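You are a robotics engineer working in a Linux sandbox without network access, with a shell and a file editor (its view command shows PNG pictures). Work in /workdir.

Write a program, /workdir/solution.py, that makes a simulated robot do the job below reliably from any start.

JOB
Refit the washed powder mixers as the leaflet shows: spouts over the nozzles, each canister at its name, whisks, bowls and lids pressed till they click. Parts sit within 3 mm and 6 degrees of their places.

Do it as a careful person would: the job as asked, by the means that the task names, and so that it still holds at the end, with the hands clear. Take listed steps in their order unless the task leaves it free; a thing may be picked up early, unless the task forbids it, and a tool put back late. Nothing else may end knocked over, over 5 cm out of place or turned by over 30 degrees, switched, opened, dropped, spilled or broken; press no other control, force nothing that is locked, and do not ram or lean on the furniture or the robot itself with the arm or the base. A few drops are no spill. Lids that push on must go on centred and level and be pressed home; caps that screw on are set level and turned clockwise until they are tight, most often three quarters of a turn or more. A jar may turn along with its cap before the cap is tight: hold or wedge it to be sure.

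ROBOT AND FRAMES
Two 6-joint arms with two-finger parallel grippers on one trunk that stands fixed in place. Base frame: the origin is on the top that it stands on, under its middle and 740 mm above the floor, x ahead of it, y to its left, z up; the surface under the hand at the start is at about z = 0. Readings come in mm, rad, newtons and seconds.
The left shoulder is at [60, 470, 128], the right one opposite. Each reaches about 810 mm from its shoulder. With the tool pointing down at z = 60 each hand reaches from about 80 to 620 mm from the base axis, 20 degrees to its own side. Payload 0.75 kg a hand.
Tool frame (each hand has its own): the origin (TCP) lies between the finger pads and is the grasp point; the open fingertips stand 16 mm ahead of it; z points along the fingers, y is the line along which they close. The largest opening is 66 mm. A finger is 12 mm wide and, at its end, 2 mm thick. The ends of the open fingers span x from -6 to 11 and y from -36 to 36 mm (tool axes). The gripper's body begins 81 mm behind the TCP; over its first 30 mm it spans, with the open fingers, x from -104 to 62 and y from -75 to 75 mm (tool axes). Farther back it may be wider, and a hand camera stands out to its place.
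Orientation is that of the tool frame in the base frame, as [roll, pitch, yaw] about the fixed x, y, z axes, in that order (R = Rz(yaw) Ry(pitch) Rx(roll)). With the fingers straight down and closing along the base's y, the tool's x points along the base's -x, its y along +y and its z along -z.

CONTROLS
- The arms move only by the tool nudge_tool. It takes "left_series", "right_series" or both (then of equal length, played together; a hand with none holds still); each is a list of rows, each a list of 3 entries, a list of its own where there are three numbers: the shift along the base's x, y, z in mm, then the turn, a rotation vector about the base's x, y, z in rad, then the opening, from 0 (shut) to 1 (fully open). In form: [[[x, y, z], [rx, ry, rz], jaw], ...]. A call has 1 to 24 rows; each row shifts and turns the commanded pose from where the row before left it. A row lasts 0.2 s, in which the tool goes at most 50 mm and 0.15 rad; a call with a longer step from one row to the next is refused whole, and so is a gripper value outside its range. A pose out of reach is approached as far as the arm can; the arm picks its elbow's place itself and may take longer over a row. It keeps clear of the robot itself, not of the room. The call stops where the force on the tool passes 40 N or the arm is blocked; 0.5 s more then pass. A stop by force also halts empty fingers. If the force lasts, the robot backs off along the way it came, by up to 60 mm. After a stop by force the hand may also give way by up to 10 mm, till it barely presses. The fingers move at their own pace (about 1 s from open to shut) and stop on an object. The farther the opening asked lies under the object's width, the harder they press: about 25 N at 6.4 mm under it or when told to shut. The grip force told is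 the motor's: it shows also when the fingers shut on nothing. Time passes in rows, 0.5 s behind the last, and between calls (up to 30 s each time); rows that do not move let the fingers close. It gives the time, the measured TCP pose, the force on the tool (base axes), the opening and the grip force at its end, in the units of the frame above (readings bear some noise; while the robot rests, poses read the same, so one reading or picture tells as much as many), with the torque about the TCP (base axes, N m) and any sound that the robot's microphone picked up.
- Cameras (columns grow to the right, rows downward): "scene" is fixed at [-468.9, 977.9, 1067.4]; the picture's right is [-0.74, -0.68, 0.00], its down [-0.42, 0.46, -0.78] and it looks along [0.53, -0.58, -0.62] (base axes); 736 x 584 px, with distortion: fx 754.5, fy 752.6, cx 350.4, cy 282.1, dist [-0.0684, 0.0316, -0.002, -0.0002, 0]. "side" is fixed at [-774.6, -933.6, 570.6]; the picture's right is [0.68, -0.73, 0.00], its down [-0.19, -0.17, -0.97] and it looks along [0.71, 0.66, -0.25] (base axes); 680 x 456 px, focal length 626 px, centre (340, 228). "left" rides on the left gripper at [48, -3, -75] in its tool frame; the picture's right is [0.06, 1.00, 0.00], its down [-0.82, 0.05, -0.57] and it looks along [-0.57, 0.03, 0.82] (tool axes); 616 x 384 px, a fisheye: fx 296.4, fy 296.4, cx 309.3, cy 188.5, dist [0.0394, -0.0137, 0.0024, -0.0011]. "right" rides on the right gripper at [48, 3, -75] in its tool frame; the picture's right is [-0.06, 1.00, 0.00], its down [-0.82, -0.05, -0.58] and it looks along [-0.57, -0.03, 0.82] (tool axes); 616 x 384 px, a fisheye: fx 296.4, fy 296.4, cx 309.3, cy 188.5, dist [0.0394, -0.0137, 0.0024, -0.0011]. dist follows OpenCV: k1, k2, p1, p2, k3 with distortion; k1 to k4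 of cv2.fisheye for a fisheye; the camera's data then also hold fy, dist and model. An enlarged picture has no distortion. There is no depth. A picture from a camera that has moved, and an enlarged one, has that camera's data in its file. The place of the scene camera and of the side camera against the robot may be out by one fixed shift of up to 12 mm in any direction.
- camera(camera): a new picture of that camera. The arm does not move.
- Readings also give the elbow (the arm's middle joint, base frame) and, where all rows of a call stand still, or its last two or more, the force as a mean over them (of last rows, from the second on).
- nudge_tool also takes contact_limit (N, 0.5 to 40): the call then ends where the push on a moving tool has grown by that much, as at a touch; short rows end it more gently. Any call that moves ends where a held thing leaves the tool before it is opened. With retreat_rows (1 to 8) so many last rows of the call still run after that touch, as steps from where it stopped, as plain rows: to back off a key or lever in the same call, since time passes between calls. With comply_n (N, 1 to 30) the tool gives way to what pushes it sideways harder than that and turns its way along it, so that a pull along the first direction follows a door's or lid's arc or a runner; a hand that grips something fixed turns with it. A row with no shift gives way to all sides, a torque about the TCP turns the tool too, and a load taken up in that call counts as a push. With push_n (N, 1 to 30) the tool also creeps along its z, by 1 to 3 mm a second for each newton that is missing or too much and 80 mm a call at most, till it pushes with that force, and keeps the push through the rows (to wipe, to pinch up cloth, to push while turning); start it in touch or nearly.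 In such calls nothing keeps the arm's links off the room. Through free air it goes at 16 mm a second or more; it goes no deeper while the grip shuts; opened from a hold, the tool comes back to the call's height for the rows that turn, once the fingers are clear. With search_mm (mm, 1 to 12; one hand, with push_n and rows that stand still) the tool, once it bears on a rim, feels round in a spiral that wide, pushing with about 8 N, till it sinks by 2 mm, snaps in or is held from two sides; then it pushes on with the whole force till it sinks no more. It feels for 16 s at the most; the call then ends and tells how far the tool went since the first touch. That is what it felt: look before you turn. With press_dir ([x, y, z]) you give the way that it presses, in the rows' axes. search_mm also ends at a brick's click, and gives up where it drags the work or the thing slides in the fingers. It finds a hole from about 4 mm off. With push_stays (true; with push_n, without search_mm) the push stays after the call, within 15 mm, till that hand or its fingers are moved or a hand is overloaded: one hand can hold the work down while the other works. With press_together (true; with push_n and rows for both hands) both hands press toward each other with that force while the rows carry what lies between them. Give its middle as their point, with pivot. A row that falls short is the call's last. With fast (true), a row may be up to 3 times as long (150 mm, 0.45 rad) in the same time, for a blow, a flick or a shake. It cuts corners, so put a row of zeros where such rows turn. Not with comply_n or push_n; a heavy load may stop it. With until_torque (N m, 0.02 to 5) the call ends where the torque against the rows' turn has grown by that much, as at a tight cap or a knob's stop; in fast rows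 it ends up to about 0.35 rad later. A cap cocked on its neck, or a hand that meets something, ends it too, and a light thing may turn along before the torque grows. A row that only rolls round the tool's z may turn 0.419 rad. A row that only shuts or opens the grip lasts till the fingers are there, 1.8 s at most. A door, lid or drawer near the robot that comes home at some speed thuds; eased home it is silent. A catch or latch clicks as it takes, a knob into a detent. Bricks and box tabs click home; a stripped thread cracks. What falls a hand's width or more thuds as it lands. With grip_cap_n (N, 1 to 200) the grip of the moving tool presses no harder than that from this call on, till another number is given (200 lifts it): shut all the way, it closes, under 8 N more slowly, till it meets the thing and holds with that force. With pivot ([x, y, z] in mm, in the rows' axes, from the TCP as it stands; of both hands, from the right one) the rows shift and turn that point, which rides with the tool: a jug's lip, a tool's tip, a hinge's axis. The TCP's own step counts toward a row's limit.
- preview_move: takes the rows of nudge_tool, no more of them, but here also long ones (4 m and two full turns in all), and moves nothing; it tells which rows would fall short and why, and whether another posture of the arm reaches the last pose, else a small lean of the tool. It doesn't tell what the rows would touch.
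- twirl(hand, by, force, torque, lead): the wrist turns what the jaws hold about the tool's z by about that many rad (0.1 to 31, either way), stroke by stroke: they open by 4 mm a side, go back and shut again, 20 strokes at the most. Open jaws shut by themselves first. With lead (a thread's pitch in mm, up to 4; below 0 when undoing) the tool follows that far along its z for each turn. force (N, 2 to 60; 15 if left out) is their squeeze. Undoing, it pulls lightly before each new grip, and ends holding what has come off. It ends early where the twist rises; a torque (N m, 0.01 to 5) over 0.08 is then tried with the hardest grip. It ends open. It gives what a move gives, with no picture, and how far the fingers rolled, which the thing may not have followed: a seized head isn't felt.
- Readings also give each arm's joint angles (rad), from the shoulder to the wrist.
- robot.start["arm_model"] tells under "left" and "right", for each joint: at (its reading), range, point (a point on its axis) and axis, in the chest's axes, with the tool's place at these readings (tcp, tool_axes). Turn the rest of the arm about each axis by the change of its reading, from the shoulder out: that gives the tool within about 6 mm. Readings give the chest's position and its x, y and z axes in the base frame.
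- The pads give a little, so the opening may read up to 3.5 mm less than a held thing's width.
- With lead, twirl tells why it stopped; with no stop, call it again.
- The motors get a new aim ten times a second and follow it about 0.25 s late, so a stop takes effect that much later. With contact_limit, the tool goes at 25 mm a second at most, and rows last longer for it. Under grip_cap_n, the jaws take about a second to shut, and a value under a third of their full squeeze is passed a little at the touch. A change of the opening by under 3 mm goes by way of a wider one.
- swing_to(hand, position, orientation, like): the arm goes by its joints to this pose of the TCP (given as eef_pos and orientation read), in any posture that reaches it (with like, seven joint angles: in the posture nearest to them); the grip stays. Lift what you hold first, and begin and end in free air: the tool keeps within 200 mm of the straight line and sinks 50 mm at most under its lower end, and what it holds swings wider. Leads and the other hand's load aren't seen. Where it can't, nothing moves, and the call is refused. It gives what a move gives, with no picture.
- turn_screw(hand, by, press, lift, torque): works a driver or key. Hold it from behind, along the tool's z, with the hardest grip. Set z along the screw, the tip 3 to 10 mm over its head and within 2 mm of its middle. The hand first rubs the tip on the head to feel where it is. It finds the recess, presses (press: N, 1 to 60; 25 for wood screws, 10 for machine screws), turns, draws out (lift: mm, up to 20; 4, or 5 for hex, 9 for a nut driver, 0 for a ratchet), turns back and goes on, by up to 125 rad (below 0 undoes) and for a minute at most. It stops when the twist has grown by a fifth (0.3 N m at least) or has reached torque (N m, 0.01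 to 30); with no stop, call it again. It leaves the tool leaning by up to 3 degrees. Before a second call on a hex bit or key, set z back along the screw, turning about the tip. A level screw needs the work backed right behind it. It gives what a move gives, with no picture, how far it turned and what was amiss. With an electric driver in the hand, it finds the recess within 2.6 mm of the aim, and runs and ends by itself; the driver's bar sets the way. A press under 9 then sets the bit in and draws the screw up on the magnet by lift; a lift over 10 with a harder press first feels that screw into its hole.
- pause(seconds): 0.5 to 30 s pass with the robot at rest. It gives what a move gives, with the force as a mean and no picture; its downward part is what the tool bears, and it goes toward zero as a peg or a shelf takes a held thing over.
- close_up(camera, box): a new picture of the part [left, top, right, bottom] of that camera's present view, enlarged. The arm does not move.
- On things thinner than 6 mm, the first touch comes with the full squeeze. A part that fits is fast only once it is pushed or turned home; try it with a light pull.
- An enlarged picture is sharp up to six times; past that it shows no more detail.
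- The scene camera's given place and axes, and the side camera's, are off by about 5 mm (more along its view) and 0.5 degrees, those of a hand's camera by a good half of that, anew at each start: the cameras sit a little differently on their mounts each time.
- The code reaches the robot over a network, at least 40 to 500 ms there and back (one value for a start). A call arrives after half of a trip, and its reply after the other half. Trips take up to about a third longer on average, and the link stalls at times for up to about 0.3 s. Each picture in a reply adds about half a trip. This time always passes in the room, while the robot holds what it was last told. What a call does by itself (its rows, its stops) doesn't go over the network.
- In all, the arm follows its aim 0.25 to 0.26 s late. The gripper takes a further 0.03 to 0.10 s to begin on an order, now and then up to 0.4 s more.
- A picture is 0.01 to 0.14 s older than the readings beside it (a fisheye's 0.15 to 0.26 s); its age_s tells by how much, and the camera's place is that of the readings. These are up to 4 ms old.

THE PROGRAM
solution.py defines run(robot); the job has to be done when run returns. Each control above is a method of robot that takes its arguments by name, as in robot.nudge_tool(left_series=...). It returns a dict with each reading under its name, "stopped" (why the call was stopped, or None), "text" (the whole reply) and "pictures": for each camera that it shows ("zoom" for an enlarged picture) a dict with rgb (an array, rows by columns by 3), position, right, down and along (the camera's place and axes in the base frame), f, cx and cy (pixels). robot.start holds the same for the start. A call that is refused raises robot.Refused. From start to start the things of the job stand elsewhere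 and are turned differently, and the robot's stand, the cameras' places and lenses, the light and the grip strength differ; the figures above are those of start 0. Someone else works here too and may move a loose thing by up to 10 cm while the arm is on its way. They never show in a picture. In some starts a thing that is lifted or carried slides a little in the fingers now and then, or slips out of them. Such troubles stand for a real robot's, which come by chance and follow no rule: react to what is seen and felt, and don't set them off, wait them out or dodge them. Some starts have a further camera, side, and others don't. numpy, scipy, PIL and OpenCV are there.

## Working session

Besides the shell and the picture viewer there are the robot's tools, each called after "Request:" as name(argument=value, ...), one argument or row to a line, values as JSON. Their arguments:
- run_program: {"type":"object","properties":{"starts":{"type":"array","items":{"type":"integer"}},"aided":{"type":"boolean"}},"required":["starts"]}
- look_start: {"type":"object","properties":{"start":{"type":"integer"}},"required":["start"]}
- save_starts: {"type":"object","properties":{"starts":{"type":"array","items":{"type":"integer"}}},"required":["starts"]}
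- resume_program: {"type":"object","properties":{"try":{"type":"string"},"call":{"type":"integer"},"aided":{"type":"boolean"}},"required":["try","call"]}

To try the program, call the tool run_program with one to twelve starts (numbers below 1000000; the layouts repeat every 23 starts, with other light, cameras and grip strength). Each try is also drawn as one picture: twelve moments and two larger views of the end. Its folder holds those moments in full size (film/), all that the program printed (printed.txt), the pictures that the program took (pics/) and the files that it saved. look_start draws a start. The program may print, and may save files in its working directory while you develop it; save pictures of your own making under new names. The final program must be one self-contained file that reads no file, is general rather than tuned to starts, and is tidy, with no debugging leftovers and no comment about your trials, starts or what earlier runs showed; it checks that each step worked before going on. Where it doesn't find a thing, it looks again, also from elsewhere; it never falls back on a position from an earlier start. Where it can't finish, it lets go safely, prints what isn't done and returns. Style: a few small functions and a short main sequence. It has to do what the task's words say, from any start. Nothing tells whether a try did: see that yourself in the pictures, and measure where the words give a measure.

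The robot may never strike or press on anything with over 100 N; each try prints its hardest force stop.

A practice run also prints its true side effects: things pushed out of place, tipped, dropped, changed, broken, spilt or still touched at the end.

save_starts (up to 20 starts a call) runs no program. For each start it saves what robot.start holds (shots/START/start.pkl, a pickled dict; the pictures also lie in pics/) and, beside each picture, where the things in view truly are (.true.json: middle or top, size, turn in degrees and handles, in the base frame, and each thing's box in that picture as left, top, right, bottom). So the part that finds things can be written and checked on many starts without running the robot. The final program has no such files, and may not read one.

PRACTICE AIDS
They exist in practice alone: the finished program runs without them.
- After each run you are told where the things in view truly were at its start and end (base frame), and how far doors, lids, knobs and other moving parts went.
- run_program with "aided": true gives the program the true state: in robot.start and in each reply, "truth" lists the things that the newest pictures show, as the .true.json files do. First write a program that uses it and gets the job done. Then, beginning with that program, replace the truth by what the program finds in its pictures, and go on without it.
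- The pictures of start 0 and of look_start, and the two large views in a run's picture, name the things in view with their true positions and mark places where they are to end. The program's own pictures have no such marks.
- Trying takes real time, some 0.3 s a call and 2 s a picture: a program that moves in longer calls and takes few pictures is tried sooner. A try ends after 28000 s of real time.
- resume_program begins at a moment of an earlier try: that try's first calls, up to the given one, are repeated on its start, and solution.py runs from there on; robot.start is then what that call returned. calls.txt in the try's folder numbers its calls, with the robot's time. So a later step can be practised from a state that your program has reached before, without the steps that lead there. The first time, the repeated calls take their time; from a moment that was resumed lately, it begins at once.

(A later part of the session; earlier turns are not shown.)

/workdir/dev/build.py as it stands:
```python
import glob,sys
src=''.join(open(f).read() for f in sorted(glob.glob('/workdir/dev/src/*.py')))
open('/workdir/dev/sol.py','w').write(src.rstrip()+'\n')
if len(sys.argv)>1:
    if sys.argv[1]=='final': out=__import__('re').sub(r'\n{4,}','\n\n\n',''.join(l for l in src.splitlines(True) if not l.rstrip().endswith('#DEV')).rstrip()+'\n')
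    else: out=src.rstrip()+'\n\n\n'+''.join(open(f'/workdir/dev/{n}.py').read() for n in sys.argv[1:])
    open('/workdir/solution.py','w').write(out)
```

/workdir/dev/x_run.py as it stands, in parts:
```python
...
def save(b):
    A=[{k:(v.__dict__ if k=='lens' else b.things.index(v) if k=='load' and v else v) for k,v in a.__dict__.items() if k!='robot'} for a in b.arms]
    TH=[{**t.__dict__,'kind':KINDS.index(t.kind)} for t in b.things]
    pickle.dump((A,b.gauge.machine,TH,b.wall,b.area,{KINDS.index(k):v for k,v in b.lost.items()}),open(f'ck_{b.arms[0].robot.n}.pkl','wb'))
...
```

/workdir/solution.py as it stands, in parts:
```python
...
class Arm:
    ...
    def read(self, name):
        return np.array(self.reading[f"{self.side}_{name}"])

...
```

Request:
run_program(
  starts=[0,1,3],
)

```text
start 0: the program ran to its end; ended at 142 s after 45 calls; force stops 1, the hardest at 40 N; side effects: mix canister0 is still touched; picture: runs/037_start0/film.png
truly, at the start (base frame, mm): bowl seal middle [393.0, 256.0, 5.0], turned -44.0 degrees; drink nozzle middle [77.0, -49.0, 17.0], turned -94.0 degrees; steam trap middle [176.0, 75.0, 10.0], turned 144.0 degrees; matcha canister middle [310.0, -399.0, 50.0], turned 59.0 degrees; bowl seal middle [230.0, 326.0, 5.0], turned -166.0 degrees; drink nozzle middle [246.0, -175.0, 25.0], turned -91.0 degrees; steam trap middle [56.0, 228.0, 10.0], turned 138.0 degrees; cocoa canister middle [352.0, 473.0, 50.0], turned 10.0 degrees; whisk wheel middle [246.0, 227.0, 13.0], turned 52.0 degrees; mixer bowl middle [351.0, -116.0, 31.0], turned 145.0 degrees; canister lid middle [523.0, -195.0, 14.0], turned 130.0 degrees; whisk wheel middle [523.0, 226.0, 13.0], turned 165.0 degrees; mixer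 bowl middle [366.0, -252.0, 31.0], turned -87.0 degrees; canister lid middle [465.0, 366.0, 14.0], turned -19.0 degrees; nozzle stand middle [246.0, -148.0, 11.0], turned -91.0 degrees
truly, at the end (base frame, mm): bowl seal middle [393.0, 256.0, 5.0], turned -44.0 degrees; drink nozzle middle [77.0, -49.0, 17.0], turned -94.0 degrees; steam trap middle [176.0, 75.0, 10.0], turned 144.0 degrees; matcha canister middle [310.0, -400.0, 50.0], turned 59.0 degrees; bowl seal middle [230.0, 326.0, 5.0], turned -166.0 degrees; drink nozzle middle [246.0, -175.0, 25.0], turned -91.0 degrees; steam trap middle [56.0, 228.0, 10.0], turned 138.0 degrees; cocoa canister middle [352.0, 473.0, 50.0], turned 10.0 degrees; whisk wheel middle [246.0, 227.0, 13.0], turned 52.0 degrees; mixer bowl middle [351.0, -116.0, 31.0], turned 145.0 degrees; canister lid middle [523.0, -195.0, 14.0], turned 130.0 degrees; whisk wheel middle [523.0, 226.0, 13.0], turned 165.0 degrees; mixer bowl middle [366.0, -252.0, 31.0], turned -87.0 degrees; canister lid middle [465.0, 366.0, 14.0], turned -19.0 degrees; nozzle stand middle [246.0, -148.0, 11.0], turned -91.0 degrees; mixer leaflet middle [659.0, 390.0, 133.0], turned -90.0 degrees

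start 1: the program ran to its end; ended at 279 s after 84 calls; force stops 0; side effects: none; picture: runs/037_start1/film.png
truly, at the start (base frame, mm): bowl seal middle [294.0, 315.0, 5.0], turned -62.0 degrees; drink nozzle middle [327.0, -162.0, 21.0], turned -81.0 degrees; steam trap middle [514.0, 278.0, 10.0], turned 89.0 degrees; matcha canister middle [330.0, -487.0, 50.0], turned -122.0 degrees; bowl seal middle [436.0, 223.0, 5.0], turned 85.0 degrees; drink nozzle middle [235.0, -189.0, 25.0], turned -167.0 degrees; steam trap middle [64.0, 172.0, 10.0], turned 67.0 degrees; cocoa canister middle [442.0, 425.0, 50.0], turned -176.0 degrees; whisk wheel middle [324.0, 120.0, 13.0], turned -131.0 degrees; mixer bowl middle [366.0, -243.0, 31.0], turned -78.0 degrees; canister lid middle [575.0, -120.0, 14.0], turned -42.0 degrees; whisk wheel middle [552.0, 8.0, 13.0], turned 84.0 degrees; mixer bowl middle [345.0, -357.0, 31.0], turned -88.0 degrees; canister lid middle [535.0, 109.0, 14.0], turned -173.0 degrees; nozzle stand middle [213.0, -182.0, 11.0], turned -79.0 degrees
truly, at the end (base frame, mm): bowl seal middle [294.0, 315.0, 5.0], turned -62.0 degrees; drink nozzle middle [327.0, -162.0, 21.0], turned -81.0 degrees; steam trap middle [514.0, 278.0, 10.0], turned 89.0 degrees; matcha canister middle [330.0, -487.0, 50.0], turned -122.0 degrees; bowl seal middle [436.0, 223.0, 5.0], turned 85.0 degrees; drink nozzle middle [235.0, -189.0, 25.0], turned -167.0 degrees; steam trap middle [64.0, 172.0, 10.0], turned 67.0 degrees; cocoa canister middle [209.0, 237.0, 50.0], turned 15.0 degrees; whisk wheel middle [324.0, 120.0, 13.0], turned -131.0 degrees; mixer bowl middle [366.0, -243.0, 31.0], turned -78.0 degrees; canister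 lid middle [575.0, -120.0, 14.0], turned -42.0 degrees; whisk wheel middle [552.0, 8.0, 13.0], turned 84.0 degrees; mixer bowl middle [345.0, -357.0, 31.0], turned -88.0 degrees; canister lid middle [535.0, 109.0, 14.0], turned -173.0 degrees; nozzle stand middle [213.0, -182.0, 11.0], turned -79.0 degrees

start 3: the program ran to its end; ended at 279 s after 87 calls; force stops 0; side effects: none; picture: runs/037_start3/film.png
truly, at the start (base frame, mm): bowl seal middle [100.0, -110.0, 5.0], turned 89.0 degrees; drink nozzle middle [101.0, -108.0, 14.0], turned -14.0 degrees; steam trap middle [548.0, 5.0, 10.0], turned 177.0 degrees; matcha canister middle [326.0, -449.0, 50.0], turned 116.0 degrees; bowl seal middle [245.0, 328.0, 5.0], turned -108.0 degrees; drink nozzle middle [84.0, -221.0, 17.0], turned -133.0 degrees; steam trap middle [201.0, 130.0, 10.0], turned 133.0 degrees; cocoa canister middle [419.0, 393.0, 50.0], turned -117.0 degrees; whisk wheel middle [234.0, -64.0, 13.0], turned 120.0 degrees; mixer bowl middle [364.0, -189.0, 31.0], turned 105.0 degrees; canister lid middle [554.0, -229.0, 14.0], turned -11.0 degrees; whisk wheel middle [265.0, 420.0, 13.0], turned -54.0 degrees; mixer bowl middle [371.0, -320.0, 31.0], turned -76.0 degrees; canister lid middle [443.0, 225.0, 14.0], turned 159.0 degrees; nozzle stand middle [255.0, -215.0, 11.0], turned -90.0 degrees
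truly, at the end (base frame, mm): bowl seal middle [100.0, -110.0, 5.0], turned 89.0 degrees; drink nozzle middle [101.0, -108.0, 14.0], turned -14.0 degrees; steam trap middle [548.0, 5.0, 10.0], turned 177.0 degrees; matcha canister middle [326.0, -449.0, 50.0], turned 116.0 degrees; bowl seal middle [245.0, 328.0, 5.0], turned -108.0 degrees; drink nozzle middle [84.0, -221.0, 17.0], turned -133.0 degrees; steam trap middle [201.0, 130.0, 10.0], turned 133.0 degrees; cocoa canister middle [117.0, 62.0, 50.0], turned 45.0 degrees; whisk wheel middle [234.0, -64.0, 13.0], turned 120.0 degrees; mixer bowl middle [364.0, -189.0, 31.0], turned 105.0 degrees; canister lid middle [554.0, -229.0, 14.0], turned -11.0 degrees; whisk wheel middle [265.0, 420.0, 13.0], turned -54.0 degrees; mixer bowl middle [371.0, -320.0, 31.0], turned -76.0 degrees; canister lid middle [443.0, 225.0, 14.0], turned 159.0 degrees; nozzle stand middle [255.0, -215.0, 11.0], turned -90.0 degrees; mixer leaflet middle [646.0, 287.0, 133.0], turned -90.0 degrees
```

```bash
cd /workdir; tail -25 runs/037_start0/log.txt | cut -c1-220; tail -12 runs/037_start0/calls.txt | cut -c1-220; echo; grep -n "TAKE" -A8 runs/036_start0/log.txt | head -12 | cut -c1-200
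```

```text
right 36 sup 0.79 n 555 [1.8 -1.5 -1.6 0.1 -0.3 0.0] M [320.8 50.1 -0.0] cam [418.9 -183.5 404.2] [0.3 -0.1 -1.0]
  spout votes [14.5 -38.5]
  spout votes [51.9 -3.5]
  spout votes [50.7 -5.2 -6.4 -25.6 -25.9 -28.7 -29.7 -30.2]
  spout votes [37.0 34.9 -8.0 -8.7 -10.1 -11.9 -12.2 -15.0]
STOCK lea[668.7 385.5 -0.7 -0.5]62 mat[293.3 -387.3 -3.3 149.8]35 coc[352.5 502.2 -3.7 100.2]23 lid[529.7 -195.1 0.6 40.6]60 lid[469.4 366.1 0.7 71.3]60 ste[181.5 74.2 0.4 -18.1]42 ste[60.7 227.2 -0.7 4.1]38 bow[350.1 -1
green [np.int64(1524), np.int64(0)]
TAKE matcha canister right call 36 cost 0.0 lean 45 width 2.7 direct False
  see matcha canister 38 sup 0.63 393 [0.9 1.9 1.2 0.2 0.1 0.3]
  settle 3.6,-26.9/2.2 1.6,1.8/0.8
  see matcha canister 40 sup 0.58 583 [2.8 -2.4 -2.7 -1.1 -1.3 -0.6]
    STOP 45 stopped in row 6 (right hand): the force on the tool passed its limit at 40 N (the readings are from after the
Traceback (most recent call last):
  File "solution.py", line 2023, in run
    b=Bench(robot); take_stock(b,survey(b)); save(b); topple(b,kind,45,90)
                                                      ~~~~~~^^^^^^^^^^^^^^
  File "<string>", line 12, in topple
  File "solution.py", line 1698, in take
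    arm.settle(part.T @ pick.open, within=1.5, level=2)
    ~~~~~~~~~~^^^^^^^^^^^^^^^^^^^^^^^^^^^^^^^^^^^^^^^^^
  File "solution.py", line 581, in settle
    raise Trouble(f"the hand was stopped: {stopped}")
<run_path>.Trouble: the hand was stopped: stopped in row 6 (right hand): the force on the tool passed its limit at 40 N (the readings are from after the stop); the commanded pose is now the measured one

END real 124 cpu 37 calls 45
34 86.3 s nudge_tool
35 88.4 s nudge_tool
36 88.7 s camera
37 124.0 s nudge_tool
38 124.4 s close_up
39 128.1 s nudge_tool
40 128.5 s close_up
41 132.1 s nudge_tool
42 134.6 s nudge_tool
43 137.0 s nudge_tool
44 139.5 s nudge_tool
45 141.4 s nudge_tool

23:TAKE matcha canister right call 36 cost 0.0 lean 45 width 2.7 direct False
24-  see matcha canister 38 sup 0.62 470 [0.6 1.9 1.4 -0.1 0.1 1.1]
25-  settle 3.8,-28.1/2.9 1.7,1.7/0.3
26-  see matcha canister 40 sup 0.57 591 [2.6 -3.1 -3.0 -1.0 -1.3 -1.3]
27-  settle 2.2,-18.6/2.1 1.6,-3.7/0.3 0.8,-3.2/0.5 0.1,-2.5/0.2 0.4,-2.4/0.2 0.6,-2.5/0.4
28-  gap 4.2 25.4 [-3.4 4.1 -1.5 0.3 0.4 0.4]
29-  held 48 sup 0.60 610 [2.2 -3.6 1.3 -1.6 -1.1 0.9] 6 gap 2.1
30-TOPPLE matcha canister h 2 cost 0.4 [137.9 -157.2 32.0] [-0.7 -0.7 0.0]
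31-  way 19 gap 11 room 0.27
```

View /workdir/runs/037_start0/film.png

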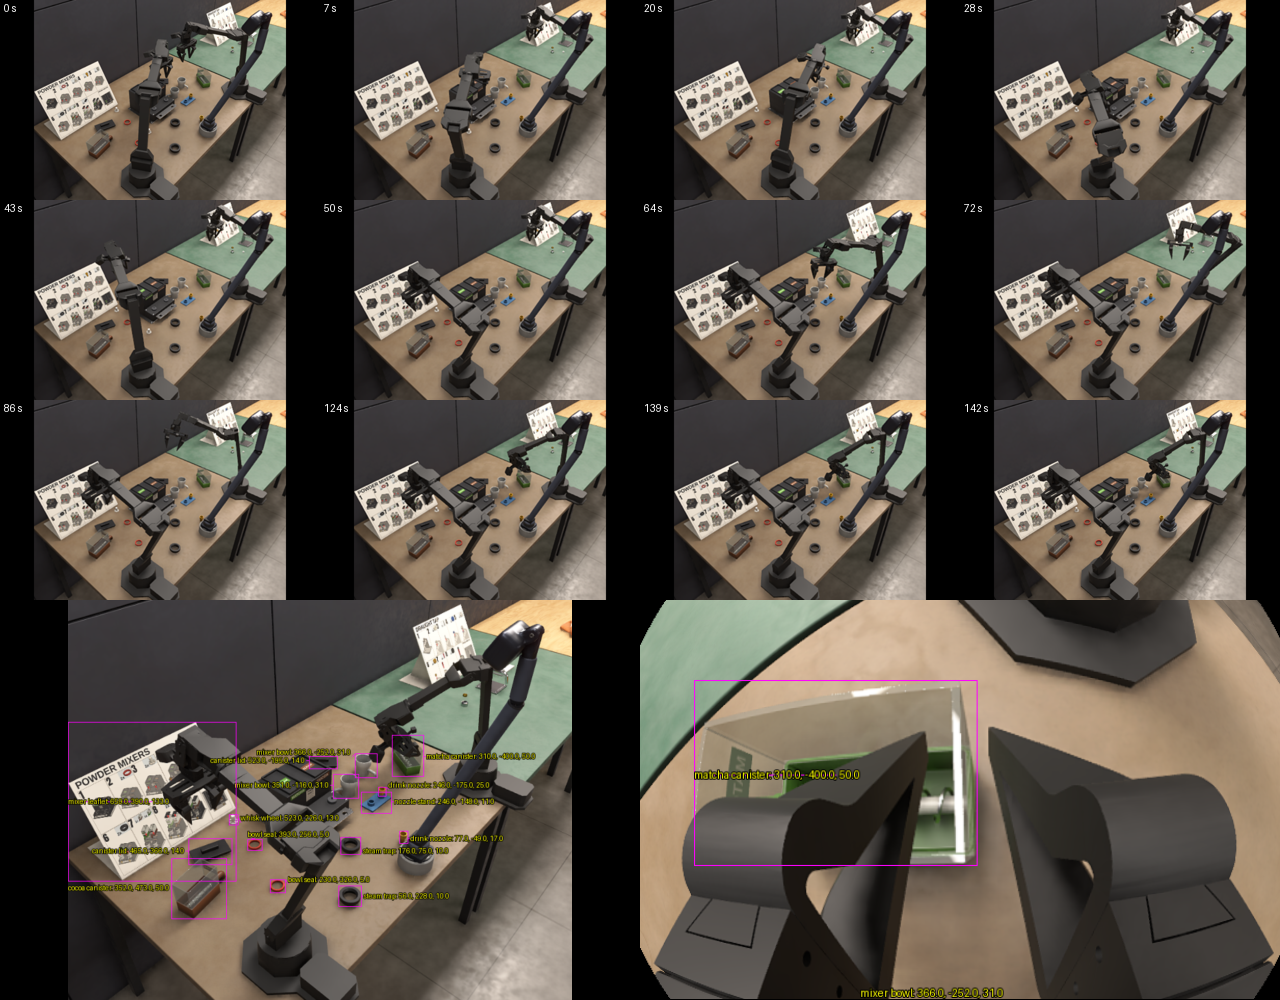

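```bash
cd /workdir; grep -n "def settle" -A32 dev/src/e_arm.py; ls runs/037_start0 runs/037_start0/pics | tail -30; grep -n "CANISTER_SHAPE" -B3 -A8 dev/src/c_models.py; grep -n "def hand_balls" -B2 -A22 dev/src/g_room.py
```

```text
148:    def settle(self, T, point=(0, 0, 0), within=1.0, level=3.0, heading=0.025, tries=5):
149-        """Bring the tool to T, till one point of it is within so many mm of its place sideways and in level."""
150-        if joint_room(self, joint_angles(T, self.shoulder)) < -0.06:
151-            raise Trouble("the place is out of the hand's reach")
152-        for left in range(tries, -1, -1):
153-            miss, askew = apply(T, point) - apply(self.tool(), point), offset(T, self.tool())[3:]
154-            trail.append('%.1f,%.1f/%.1f' % (norm(miss[:2]), miss[2], norm(askew) / DEG))  #DEV
155-            near = norm(miss[:2]) < 3.5 and abs(miss[2]) < level and norm(askew) < 0.025
156-            if not left or (near and norm(miss[:2]) < within and abs(askew[2]) < heading):
157-                break
158-            stopped = self.slide(self.swivelled(T, point) if near else T)
159-            if stopped:
160-                raise Trouble(f"the hand was stopped: {stopped}")
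161-        log('  settle', *trail); trail.clear()  #DEV
162-        if norm(miss[:2]) > within + 3 or abs(miss[2]) > level + 4 or norm(askew) > 0.05:
163-            raise Trouble("the hand does not get to its place")
164-
165-    def grip(self, gap, **options):
166-        """Open or shut the jaws, and wait till they are there or on the load."""
167-        self.jaw = gap / FULL_GAP
168-        for _ in range(3):
169-            self.play([STILL] * 2, **options)
170-            if gap - 3 < self.read("finger_gap") < max(gap, self.load.width if self.load else 0) + 3:
171-                break
172-
173-    def look(self, points=()):
174-        """A picture from the hand's camera, enlarged round the points if they lie close enough together."""
175-        lens = self.lens
176-        pixels = lens.project(apply(inv(self.tool() @ self.mount), points)) if len(points) else np.array([(0, 0), lens.size])
177-        low, high = np.maximum(pixels.min(0), 0), np.minimum(pixels.max(0), lens.size)
178-        if max(high - low) > 1.15 * lens.size[1]:
179-            view = View(self.robot.camera(camera=self.side)["pictures"][self.side])
180-        else:
011_left.json
011_left.png
013_left.json
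013_left.png
016_left.json
016_left.png
020_left.json
020_left.png
024_left.json
024_left.png
028_zoom.json
028_zoom.png
029_right.json
029_right.png
032_right.json
032_right.png
035_right.json
035_right.png
037_right.json
037_right.png
040_right.json
040_right.png
044_right.json
044_right.png
048_right.json
048_right.png
051_zoom.json
051_zoom.png
053_zoom.json
053_zoom.png
50-SPOUT = pipe([(-22, 23)] + bend((-44, 21), (-52, 20.3), (-52, 13)) + [(-52, 7.3)], 5)
51-TRAP_SHAPE = lathe([(21.9, 0), (24.2, 0), (24.2, 8), (29, 8), (29, 18), (28.5, 20), (20.9, 20), (16.9, 13.4), (21.9, 10.8), (21.9, 0)])
52-CHUTE = pipe([(-55, 23)] + bend((-86, 23), (-96.4, 23), (-96.4, 12)) + [(-96.4, 5)], 9.2, 0.6)
53:CANISTER_SHAPE = (walls(-55.1, 55.1, -27.9, 27.9, 0, 35.3, 2.7, 0.4) + walls(-55.1, 55.1, -27.9, 27.9, 35.3, 100, 2.7).clear()
54-                  + CHUTE + label([(-55.1, 22.5, 63.3), (-55.1, -22.5, 63.3), (-55.1, -22.5, 79.2), (-55.1, 22.5, 79.2)]))
55-LID_SHAPE = (box(-55.5, 55.5, -28.25, 28.25, 6.8, 13.1, 0.3) + box(-51.3, 51.3, -24.1, 24.1, 0, 6.8, 0.4)
56-             + box(-25, 25, -6.6, 6.6, 13.1, 27.6, 0.6))
57-STAND_SHAPE = sum((lathe([(11.4, 8), (11.4, 22), (8.5, 22), (8.5, 8)], 0.5, 16).placed(flat(x, 0)) for x in (26, -26)),
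58-                  box(-50, 50, -25, 25, 0, 8, 0.6))
59-LEAFLET_SHAPE = solid([(-96.5, 210, 0), (-96.5, -210, 0), (0, -210, 265), (0, 210, 265)], [[0, 1, 2, 3]], 1.5, spacing=6)
60-ARM_FOOT = lathe([(114, 0), (114, 14), (90, 14), (76, 80), (62, 80), (62, 170), (1, 170)], sides=16)
61-ROBOT_SHAPE = (ARM_FOOT.placed(flat(60, 470)) + ARM_FOOT.placed(flat(60, -470)) + lathe([(54, 0), (54, 45), (30, 85)], sides=12)
38-
39-
40:def hand_balls(gap):
41-    """Balls that cover the hand, in the tool's axes."""
42-    half = []
43-    for z in (15.9, 9, 1, -8, -18):
44-        u = (15.9 - z) / 67
45-        half += [(x, y, z, 4 * u) for x in np.linspace(-1.2 - 24 * u, 9 + 13 * u, 3) for y in (7 * u, 1.6 + 30 * u)]
46-    half += [(x, y, z, 12) for z, xs, ys in ((-33, (-11, 10), (14, 17)), (-50, (-17, 0, 19), (15, 25)), (-68, (-15, 15), (25,)))
47-             for x in xs for y in ys]
48-    half = np.array(half) + [0, gap / 2, 0, 0]
49-    body = [(x, y, -96, 17) for x in (-12, 14) for y in (-60, -36, -12, 12, 36, 60)]
50-    body += [(x, y, -87, 7) for x in (-20, 0, 20) for y in (-69, 69)]
51-    body += [(50, 0, -78, 17), (34, 0, -86, 14), (-48, 0, -116, 22), (-80, 8, -116, 33), (-80, -8, -116, 33),
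52-             (0, 0, -125, 40), (0, 0, -160, 42), (0, 0, -200, 48)]
53-    return np.vstack([half, half * [1, -1, 1, 1], body])
54-
55-
56-def arm_clearance(arm, q, balls, solids):
57-    """The least clearance of the forearm and of the balls that ride on the tool, for each row of true joint angles."""
58-    T, points, _ = linkage(q, arm.shoulder)
59-    share = np.linspace(0.15, 0.8, 5)[:, None]
60-    centres = np.concatenate([apply(T, balls[:, :3]), points[:, 2:3] * share + points[:, 3:4] * (1 - share)], 1)
61-    radii = np.broadcast_to(np.r_[balls[:, 3], [36] * 5][:, None], centres.shape[:2] + (1,))
62-    return clearances(np.concatenate([centres, radii], -1), solids + [TABLE_TOP]).min(1)
```

```bash
cd /workdir; rm -f pics/a.png; python3 - <<'EOF'
from PIL import Image
ims=[Image.open(f'/workdir/runs/037_start0/pics/{n}.png').convert('RGB') for n in ('051_zoom','053_zoom')]
import glob
f=sorted(glob.glob('/workdir/runs/037_start0/film/*'))
print(f[-4:])
W=sum(i.width for i in ims); H=max(i.height for i in ims)
o=Image.new('RGB',(W,H)); x=0
for i in ims: o.paste(i,(x,0)); x+=i.width
o.thumbnail((1400,700)); o.save('/workdir/pics/a.png')
EOF
cat dev/x_fall.py | head -30; ls runs/037_start0
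```

```text
['/workdir/runs/037_start0/film/08_86s.png', '/workdir/runs/037_start0/film/09_124s.png', '/workdir/runs/037_start0/film/10_139s.png', '/workdir/runs/037_start0/film/11_142s.png']
exec(open('/workdir/dev/x_run.py').read().split('_run=run')[0])
import os
SC=[(BOWL,[(50,84)]),(BOWL,[(50,84),(130,180)]),(WHISK,[(50,109)]),(TRAP,[(50,118)]),(LID,[(50,122)]),(MATCHA,[(45,90)]),
    (NOZZLE,[(50,80),(130,180)]),(SEAL,[(0,0,(5,28))]),(WHISK,[(50,109,(-5,0))]),(BOWL,[(10,10,(-3,0))]),(NOZZLE,[(40,80,(0,0))]),(COCOA,[(45,90)])]
def lean_of(g): return np.arccos(np.clip(-g.held[:,2,2],-1,1))/DEG
def topple(b,kind,lean,pitch,deck=None,part=None):
    picks=[]
    for p in [part] if part else b.loose(kind):
        for g in (kind.grasps,kind.rough):
            bad=(g.width>10)*50 if kind in (MATCHA,COCOA) else (g.width<13)*50
            picks.append(Pick(b,p,g,[pick_costs(a,g,p,b.solids(p))-g.dislike+abs(lean_of(g)-lean)/2+bad+10*norm((g.open-g.held)[:,:3,:3],axis=(1,2)) for a in b.arms]))
    pk=min(picks,key=lambda p:p.cost); take(b,pk); arm,part=pk.arm,pk.part; part.bound=55
    back=-inv(part.in_hand)[:3,2]; rest=tipped(kind.shape,pitch,np.arctan2(back[1],back[0]))
    for h in (2,10,25,45):
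        if deck: x,y,yaw=grid(*(b.gauge.machine[:2,3]+deck),ROUND*DEG); z=DECK+h+(22 if kind is SEAL else 0)
        else: x,y,yaw=grid(range(120,400,40),range(-330,331,40),ROUND*DEG); z=h
        P=flat(x,y,z,yaw)@rest; room=clearances(np.insert(apply(P,kind.shape.edges[::40,:3]),3,0,axis=2),b.solids()).min(1)
        c=tool_costs(arm,P@inv(part.in_hand),part.width,place_way(35),b.solids())+(0 if deck else (np.maximum(0,50-room)/6)**2)
        c=c+np.random.default_rng(1).uniform(0,1.5,len(c))
        if c.min()<6: break
    T=P[c.argmin()]; log('TOPPLE',kind.name,'h',h,'cost %.1f'%c.min(),f1(T[:3,3]),f1(T[:3,2]))
    travel(arm,backed(T@inv(part.in_hand),30,0),b.solids()); lower_to(arm,T,1,within=3); let_go(arm,T); b.lose(part)
def recover(b,kind,n,left=[]):
    troubled=False
    for _ in range(9):
        save(b)
        try:
            if troubled: free_hands(b)
            troubled=False
            if len(b.loose(kind))<n: look_for(b,kind)
calls.pkl
calls.txt
ck_36.pkl
film
film.png
log.txt
pics
printed.txt
solution.py
```

View /workdir/pics/a.png

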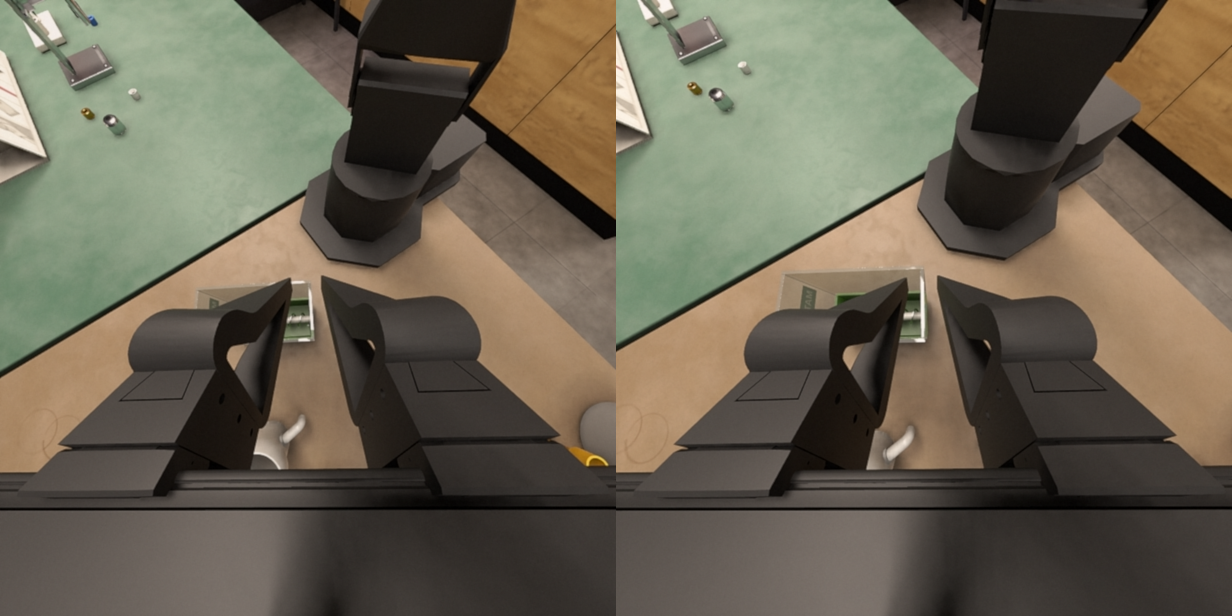

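```bash
cd /workdir; python3 dev/build.py final; python3 /tmp/unused.py; wc -l solution.py; grep -n "DEV\|log(\|trail\|open(" solution.py | head; python3 -c "
import ast,sys; ast.parse(open('solution.py').read()); print('ok')"; awk '{ if (length($0)>140) n++ } END {print n+0, "long lines"}' solution.py; rm -rf dev/src_v7; cp -r dev/src dev/src_v7; cp solution.py dev/final_v7.py; diff dev/final_v6.py solution.py | head -120
```

```text
def run 1964
undefined set()
longest [(16, 'take'), (18, 'cheapest'), (18, 'press_home'), (20, 'find'), (20, 'put_on'), (21, 'solid'), (21, 'stopover_costs'), (24, 'sort_colours'), (26, 'refit'), (28, 'fit_shape')]
139
1973 solution.py
372:    gx, gy = (cv2.Sobel(np.log(cv2.GaussianBlur(view.tones, (0, 0), 1.0)), cv2.CV_32F, i, 1 - i, scale=0.25) for i in (1, 0))
1287:    tones = np.log(view.rgb + 6.0)
ok
0 long lines
931c931
<         self.steep = np.repeat(steeps, rows.shape[1])
---
>         self.steep, self.by_wall = np.repeat(steeps, rows.shape[1]), side != 0
996a997,998
>                      grip(103.5, 89.5, 2.7, (90, 270), (-50, -40, 40, 50, 60), side=(53.7, -53.7), tips=either(0, 24, 12),
>                           bite=20, dislike=10),
1084a1087
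>     """What each grasp costs.  No fingertip may go below the part, and none gets from above into a part that lies on its side."""
1089c1092,1093
<     return np.where(tips > ground - 0.5, grasps.dislike + tool_costs(arm, tools, grasps.width, way, solids), np.inf)
---
>     barred = (tips < ground - 0.5) | (grasps.by_wall & (grasps.steep > 0) & (part.T[2, 2] < 0.7))
>     return np.where(~barred, grasps.dislike + tool_costs(arm, tools, grasps.width, way, solids), np.inf)
1416,1417c1420,1421
< def any_way(bench, views, kind, place):
<     """The pose of a part that lies near a place in whatever way, and how well the edges in close views bear it out."""
---
> def outlined_ways(bench, views, kind, place):
>     """The poses near a place, at any slant, in which a part suits the edges in one close view best."""
1424d1427
<     found = []
1426,1428c1429,1450
<         T = laid_by_edges(bench, views, kind, fit.T, 6)[0]
<         found.append(laid_by_edges(bench, views, kind, T, 3))
<     return max(found, key=lambda pair: pair[1])
---
>         yield laid_by_edges(bench, views, kind, fit.T, 6)[0]
> 
> 
> def coloured_ways(bench, views, kind, place):
>     """The poses near a place, standing or lying, in which a canister suits the colours in the views best."""
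>     for pitch, heading in ((0, 0), (90, 0), (90, 90), (180, 0)):
>         rest, spot = tipped(kind.body, pitch, heading * DEG), place * [1, 1, 0]
>         rest = shifted(rest, place[2] * Z - apply(rest, kind.specks).mean(0) * [1, 1, 0])
>         for _ in range(3):
>             T = laid_by_colour(views, kind.colour, *stencil(kind, rest), spot, ROUND * DEG)[0]
>             spot = np.r_[T[:2, 3], yaw_of(T)]
>         for way in turned_ways(T, 2 if pitch == 90 else 1):
>             yield max((laid_by_edges(bench, views, kind, U) for U in way @ kind.jogs @ rest), key=lambda pair: pair[1])[0]
> 
> 
> def could_lie(bench, views, kind, T):
>     """Whether a part at T would rest on something, and shows its colour there."""
>     points = apply(T, kind.shape.edges[:, :3])
>     gap = clearances(np.insert(points, 3, 0, axis=1), bench.solids() + [TABLE_TOP]).min()
>     height = points[:, 2].min() - bench.ground(points.mean(0)[None])[0, 2]
>     coloured = np.mean([view.colours[kind.colour][pixels_at(view, apply(T, kind.specks))] for view in views])
>     return coloured > 0.1 and abs(gap) < 10 and height < 40
1541,1548c1563,1571
<     T, support = any_way(bench, views, kind, place)
<     T = with_spout(bench, views, kind, T) if kind.spout else T
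<     points = apply(T, kind.shape.edges[:, :3])
<     gap = clearances(np.insert(points, 3, 0, axis=1), bench.solids() + [TABLE_TOP]).min()
<     height = points[:, 2].min() - bench.ground(points.mean(0)[None])[0, 2]
<     coloured = np.mean([view.colours[kind.colour][pixels_at(view, apply(T, kind.specks))] for view in views])
<     least = 0.42 if kind in (MATCHA, COCOA) else 0.57
<     return Thing(kind, T) if support > least and coloured > 0.1 and abs(gap) < 10 and height < 40 else None
---
>     ways, least = list(outlined_ways(bench, views, kind, place)), 0.57
>     if kind in (MATCHA, COCOA):
>         ways, least = ways + list(coloured_ways(bench, views, kind, place)), 0.42
>     fits = sorted((laid_by_edges(bench, views, kind, T, 3) for T in ways), key=lambda pair: -pair[1])
>     for T, support in fits[:3]:
>         T = with_spout(bench, views, kind, T) if kind.spout else T
>         if support > least and could_lie(bench, views, kind, T):
>             return Thing(kind, T)
>     return None
```

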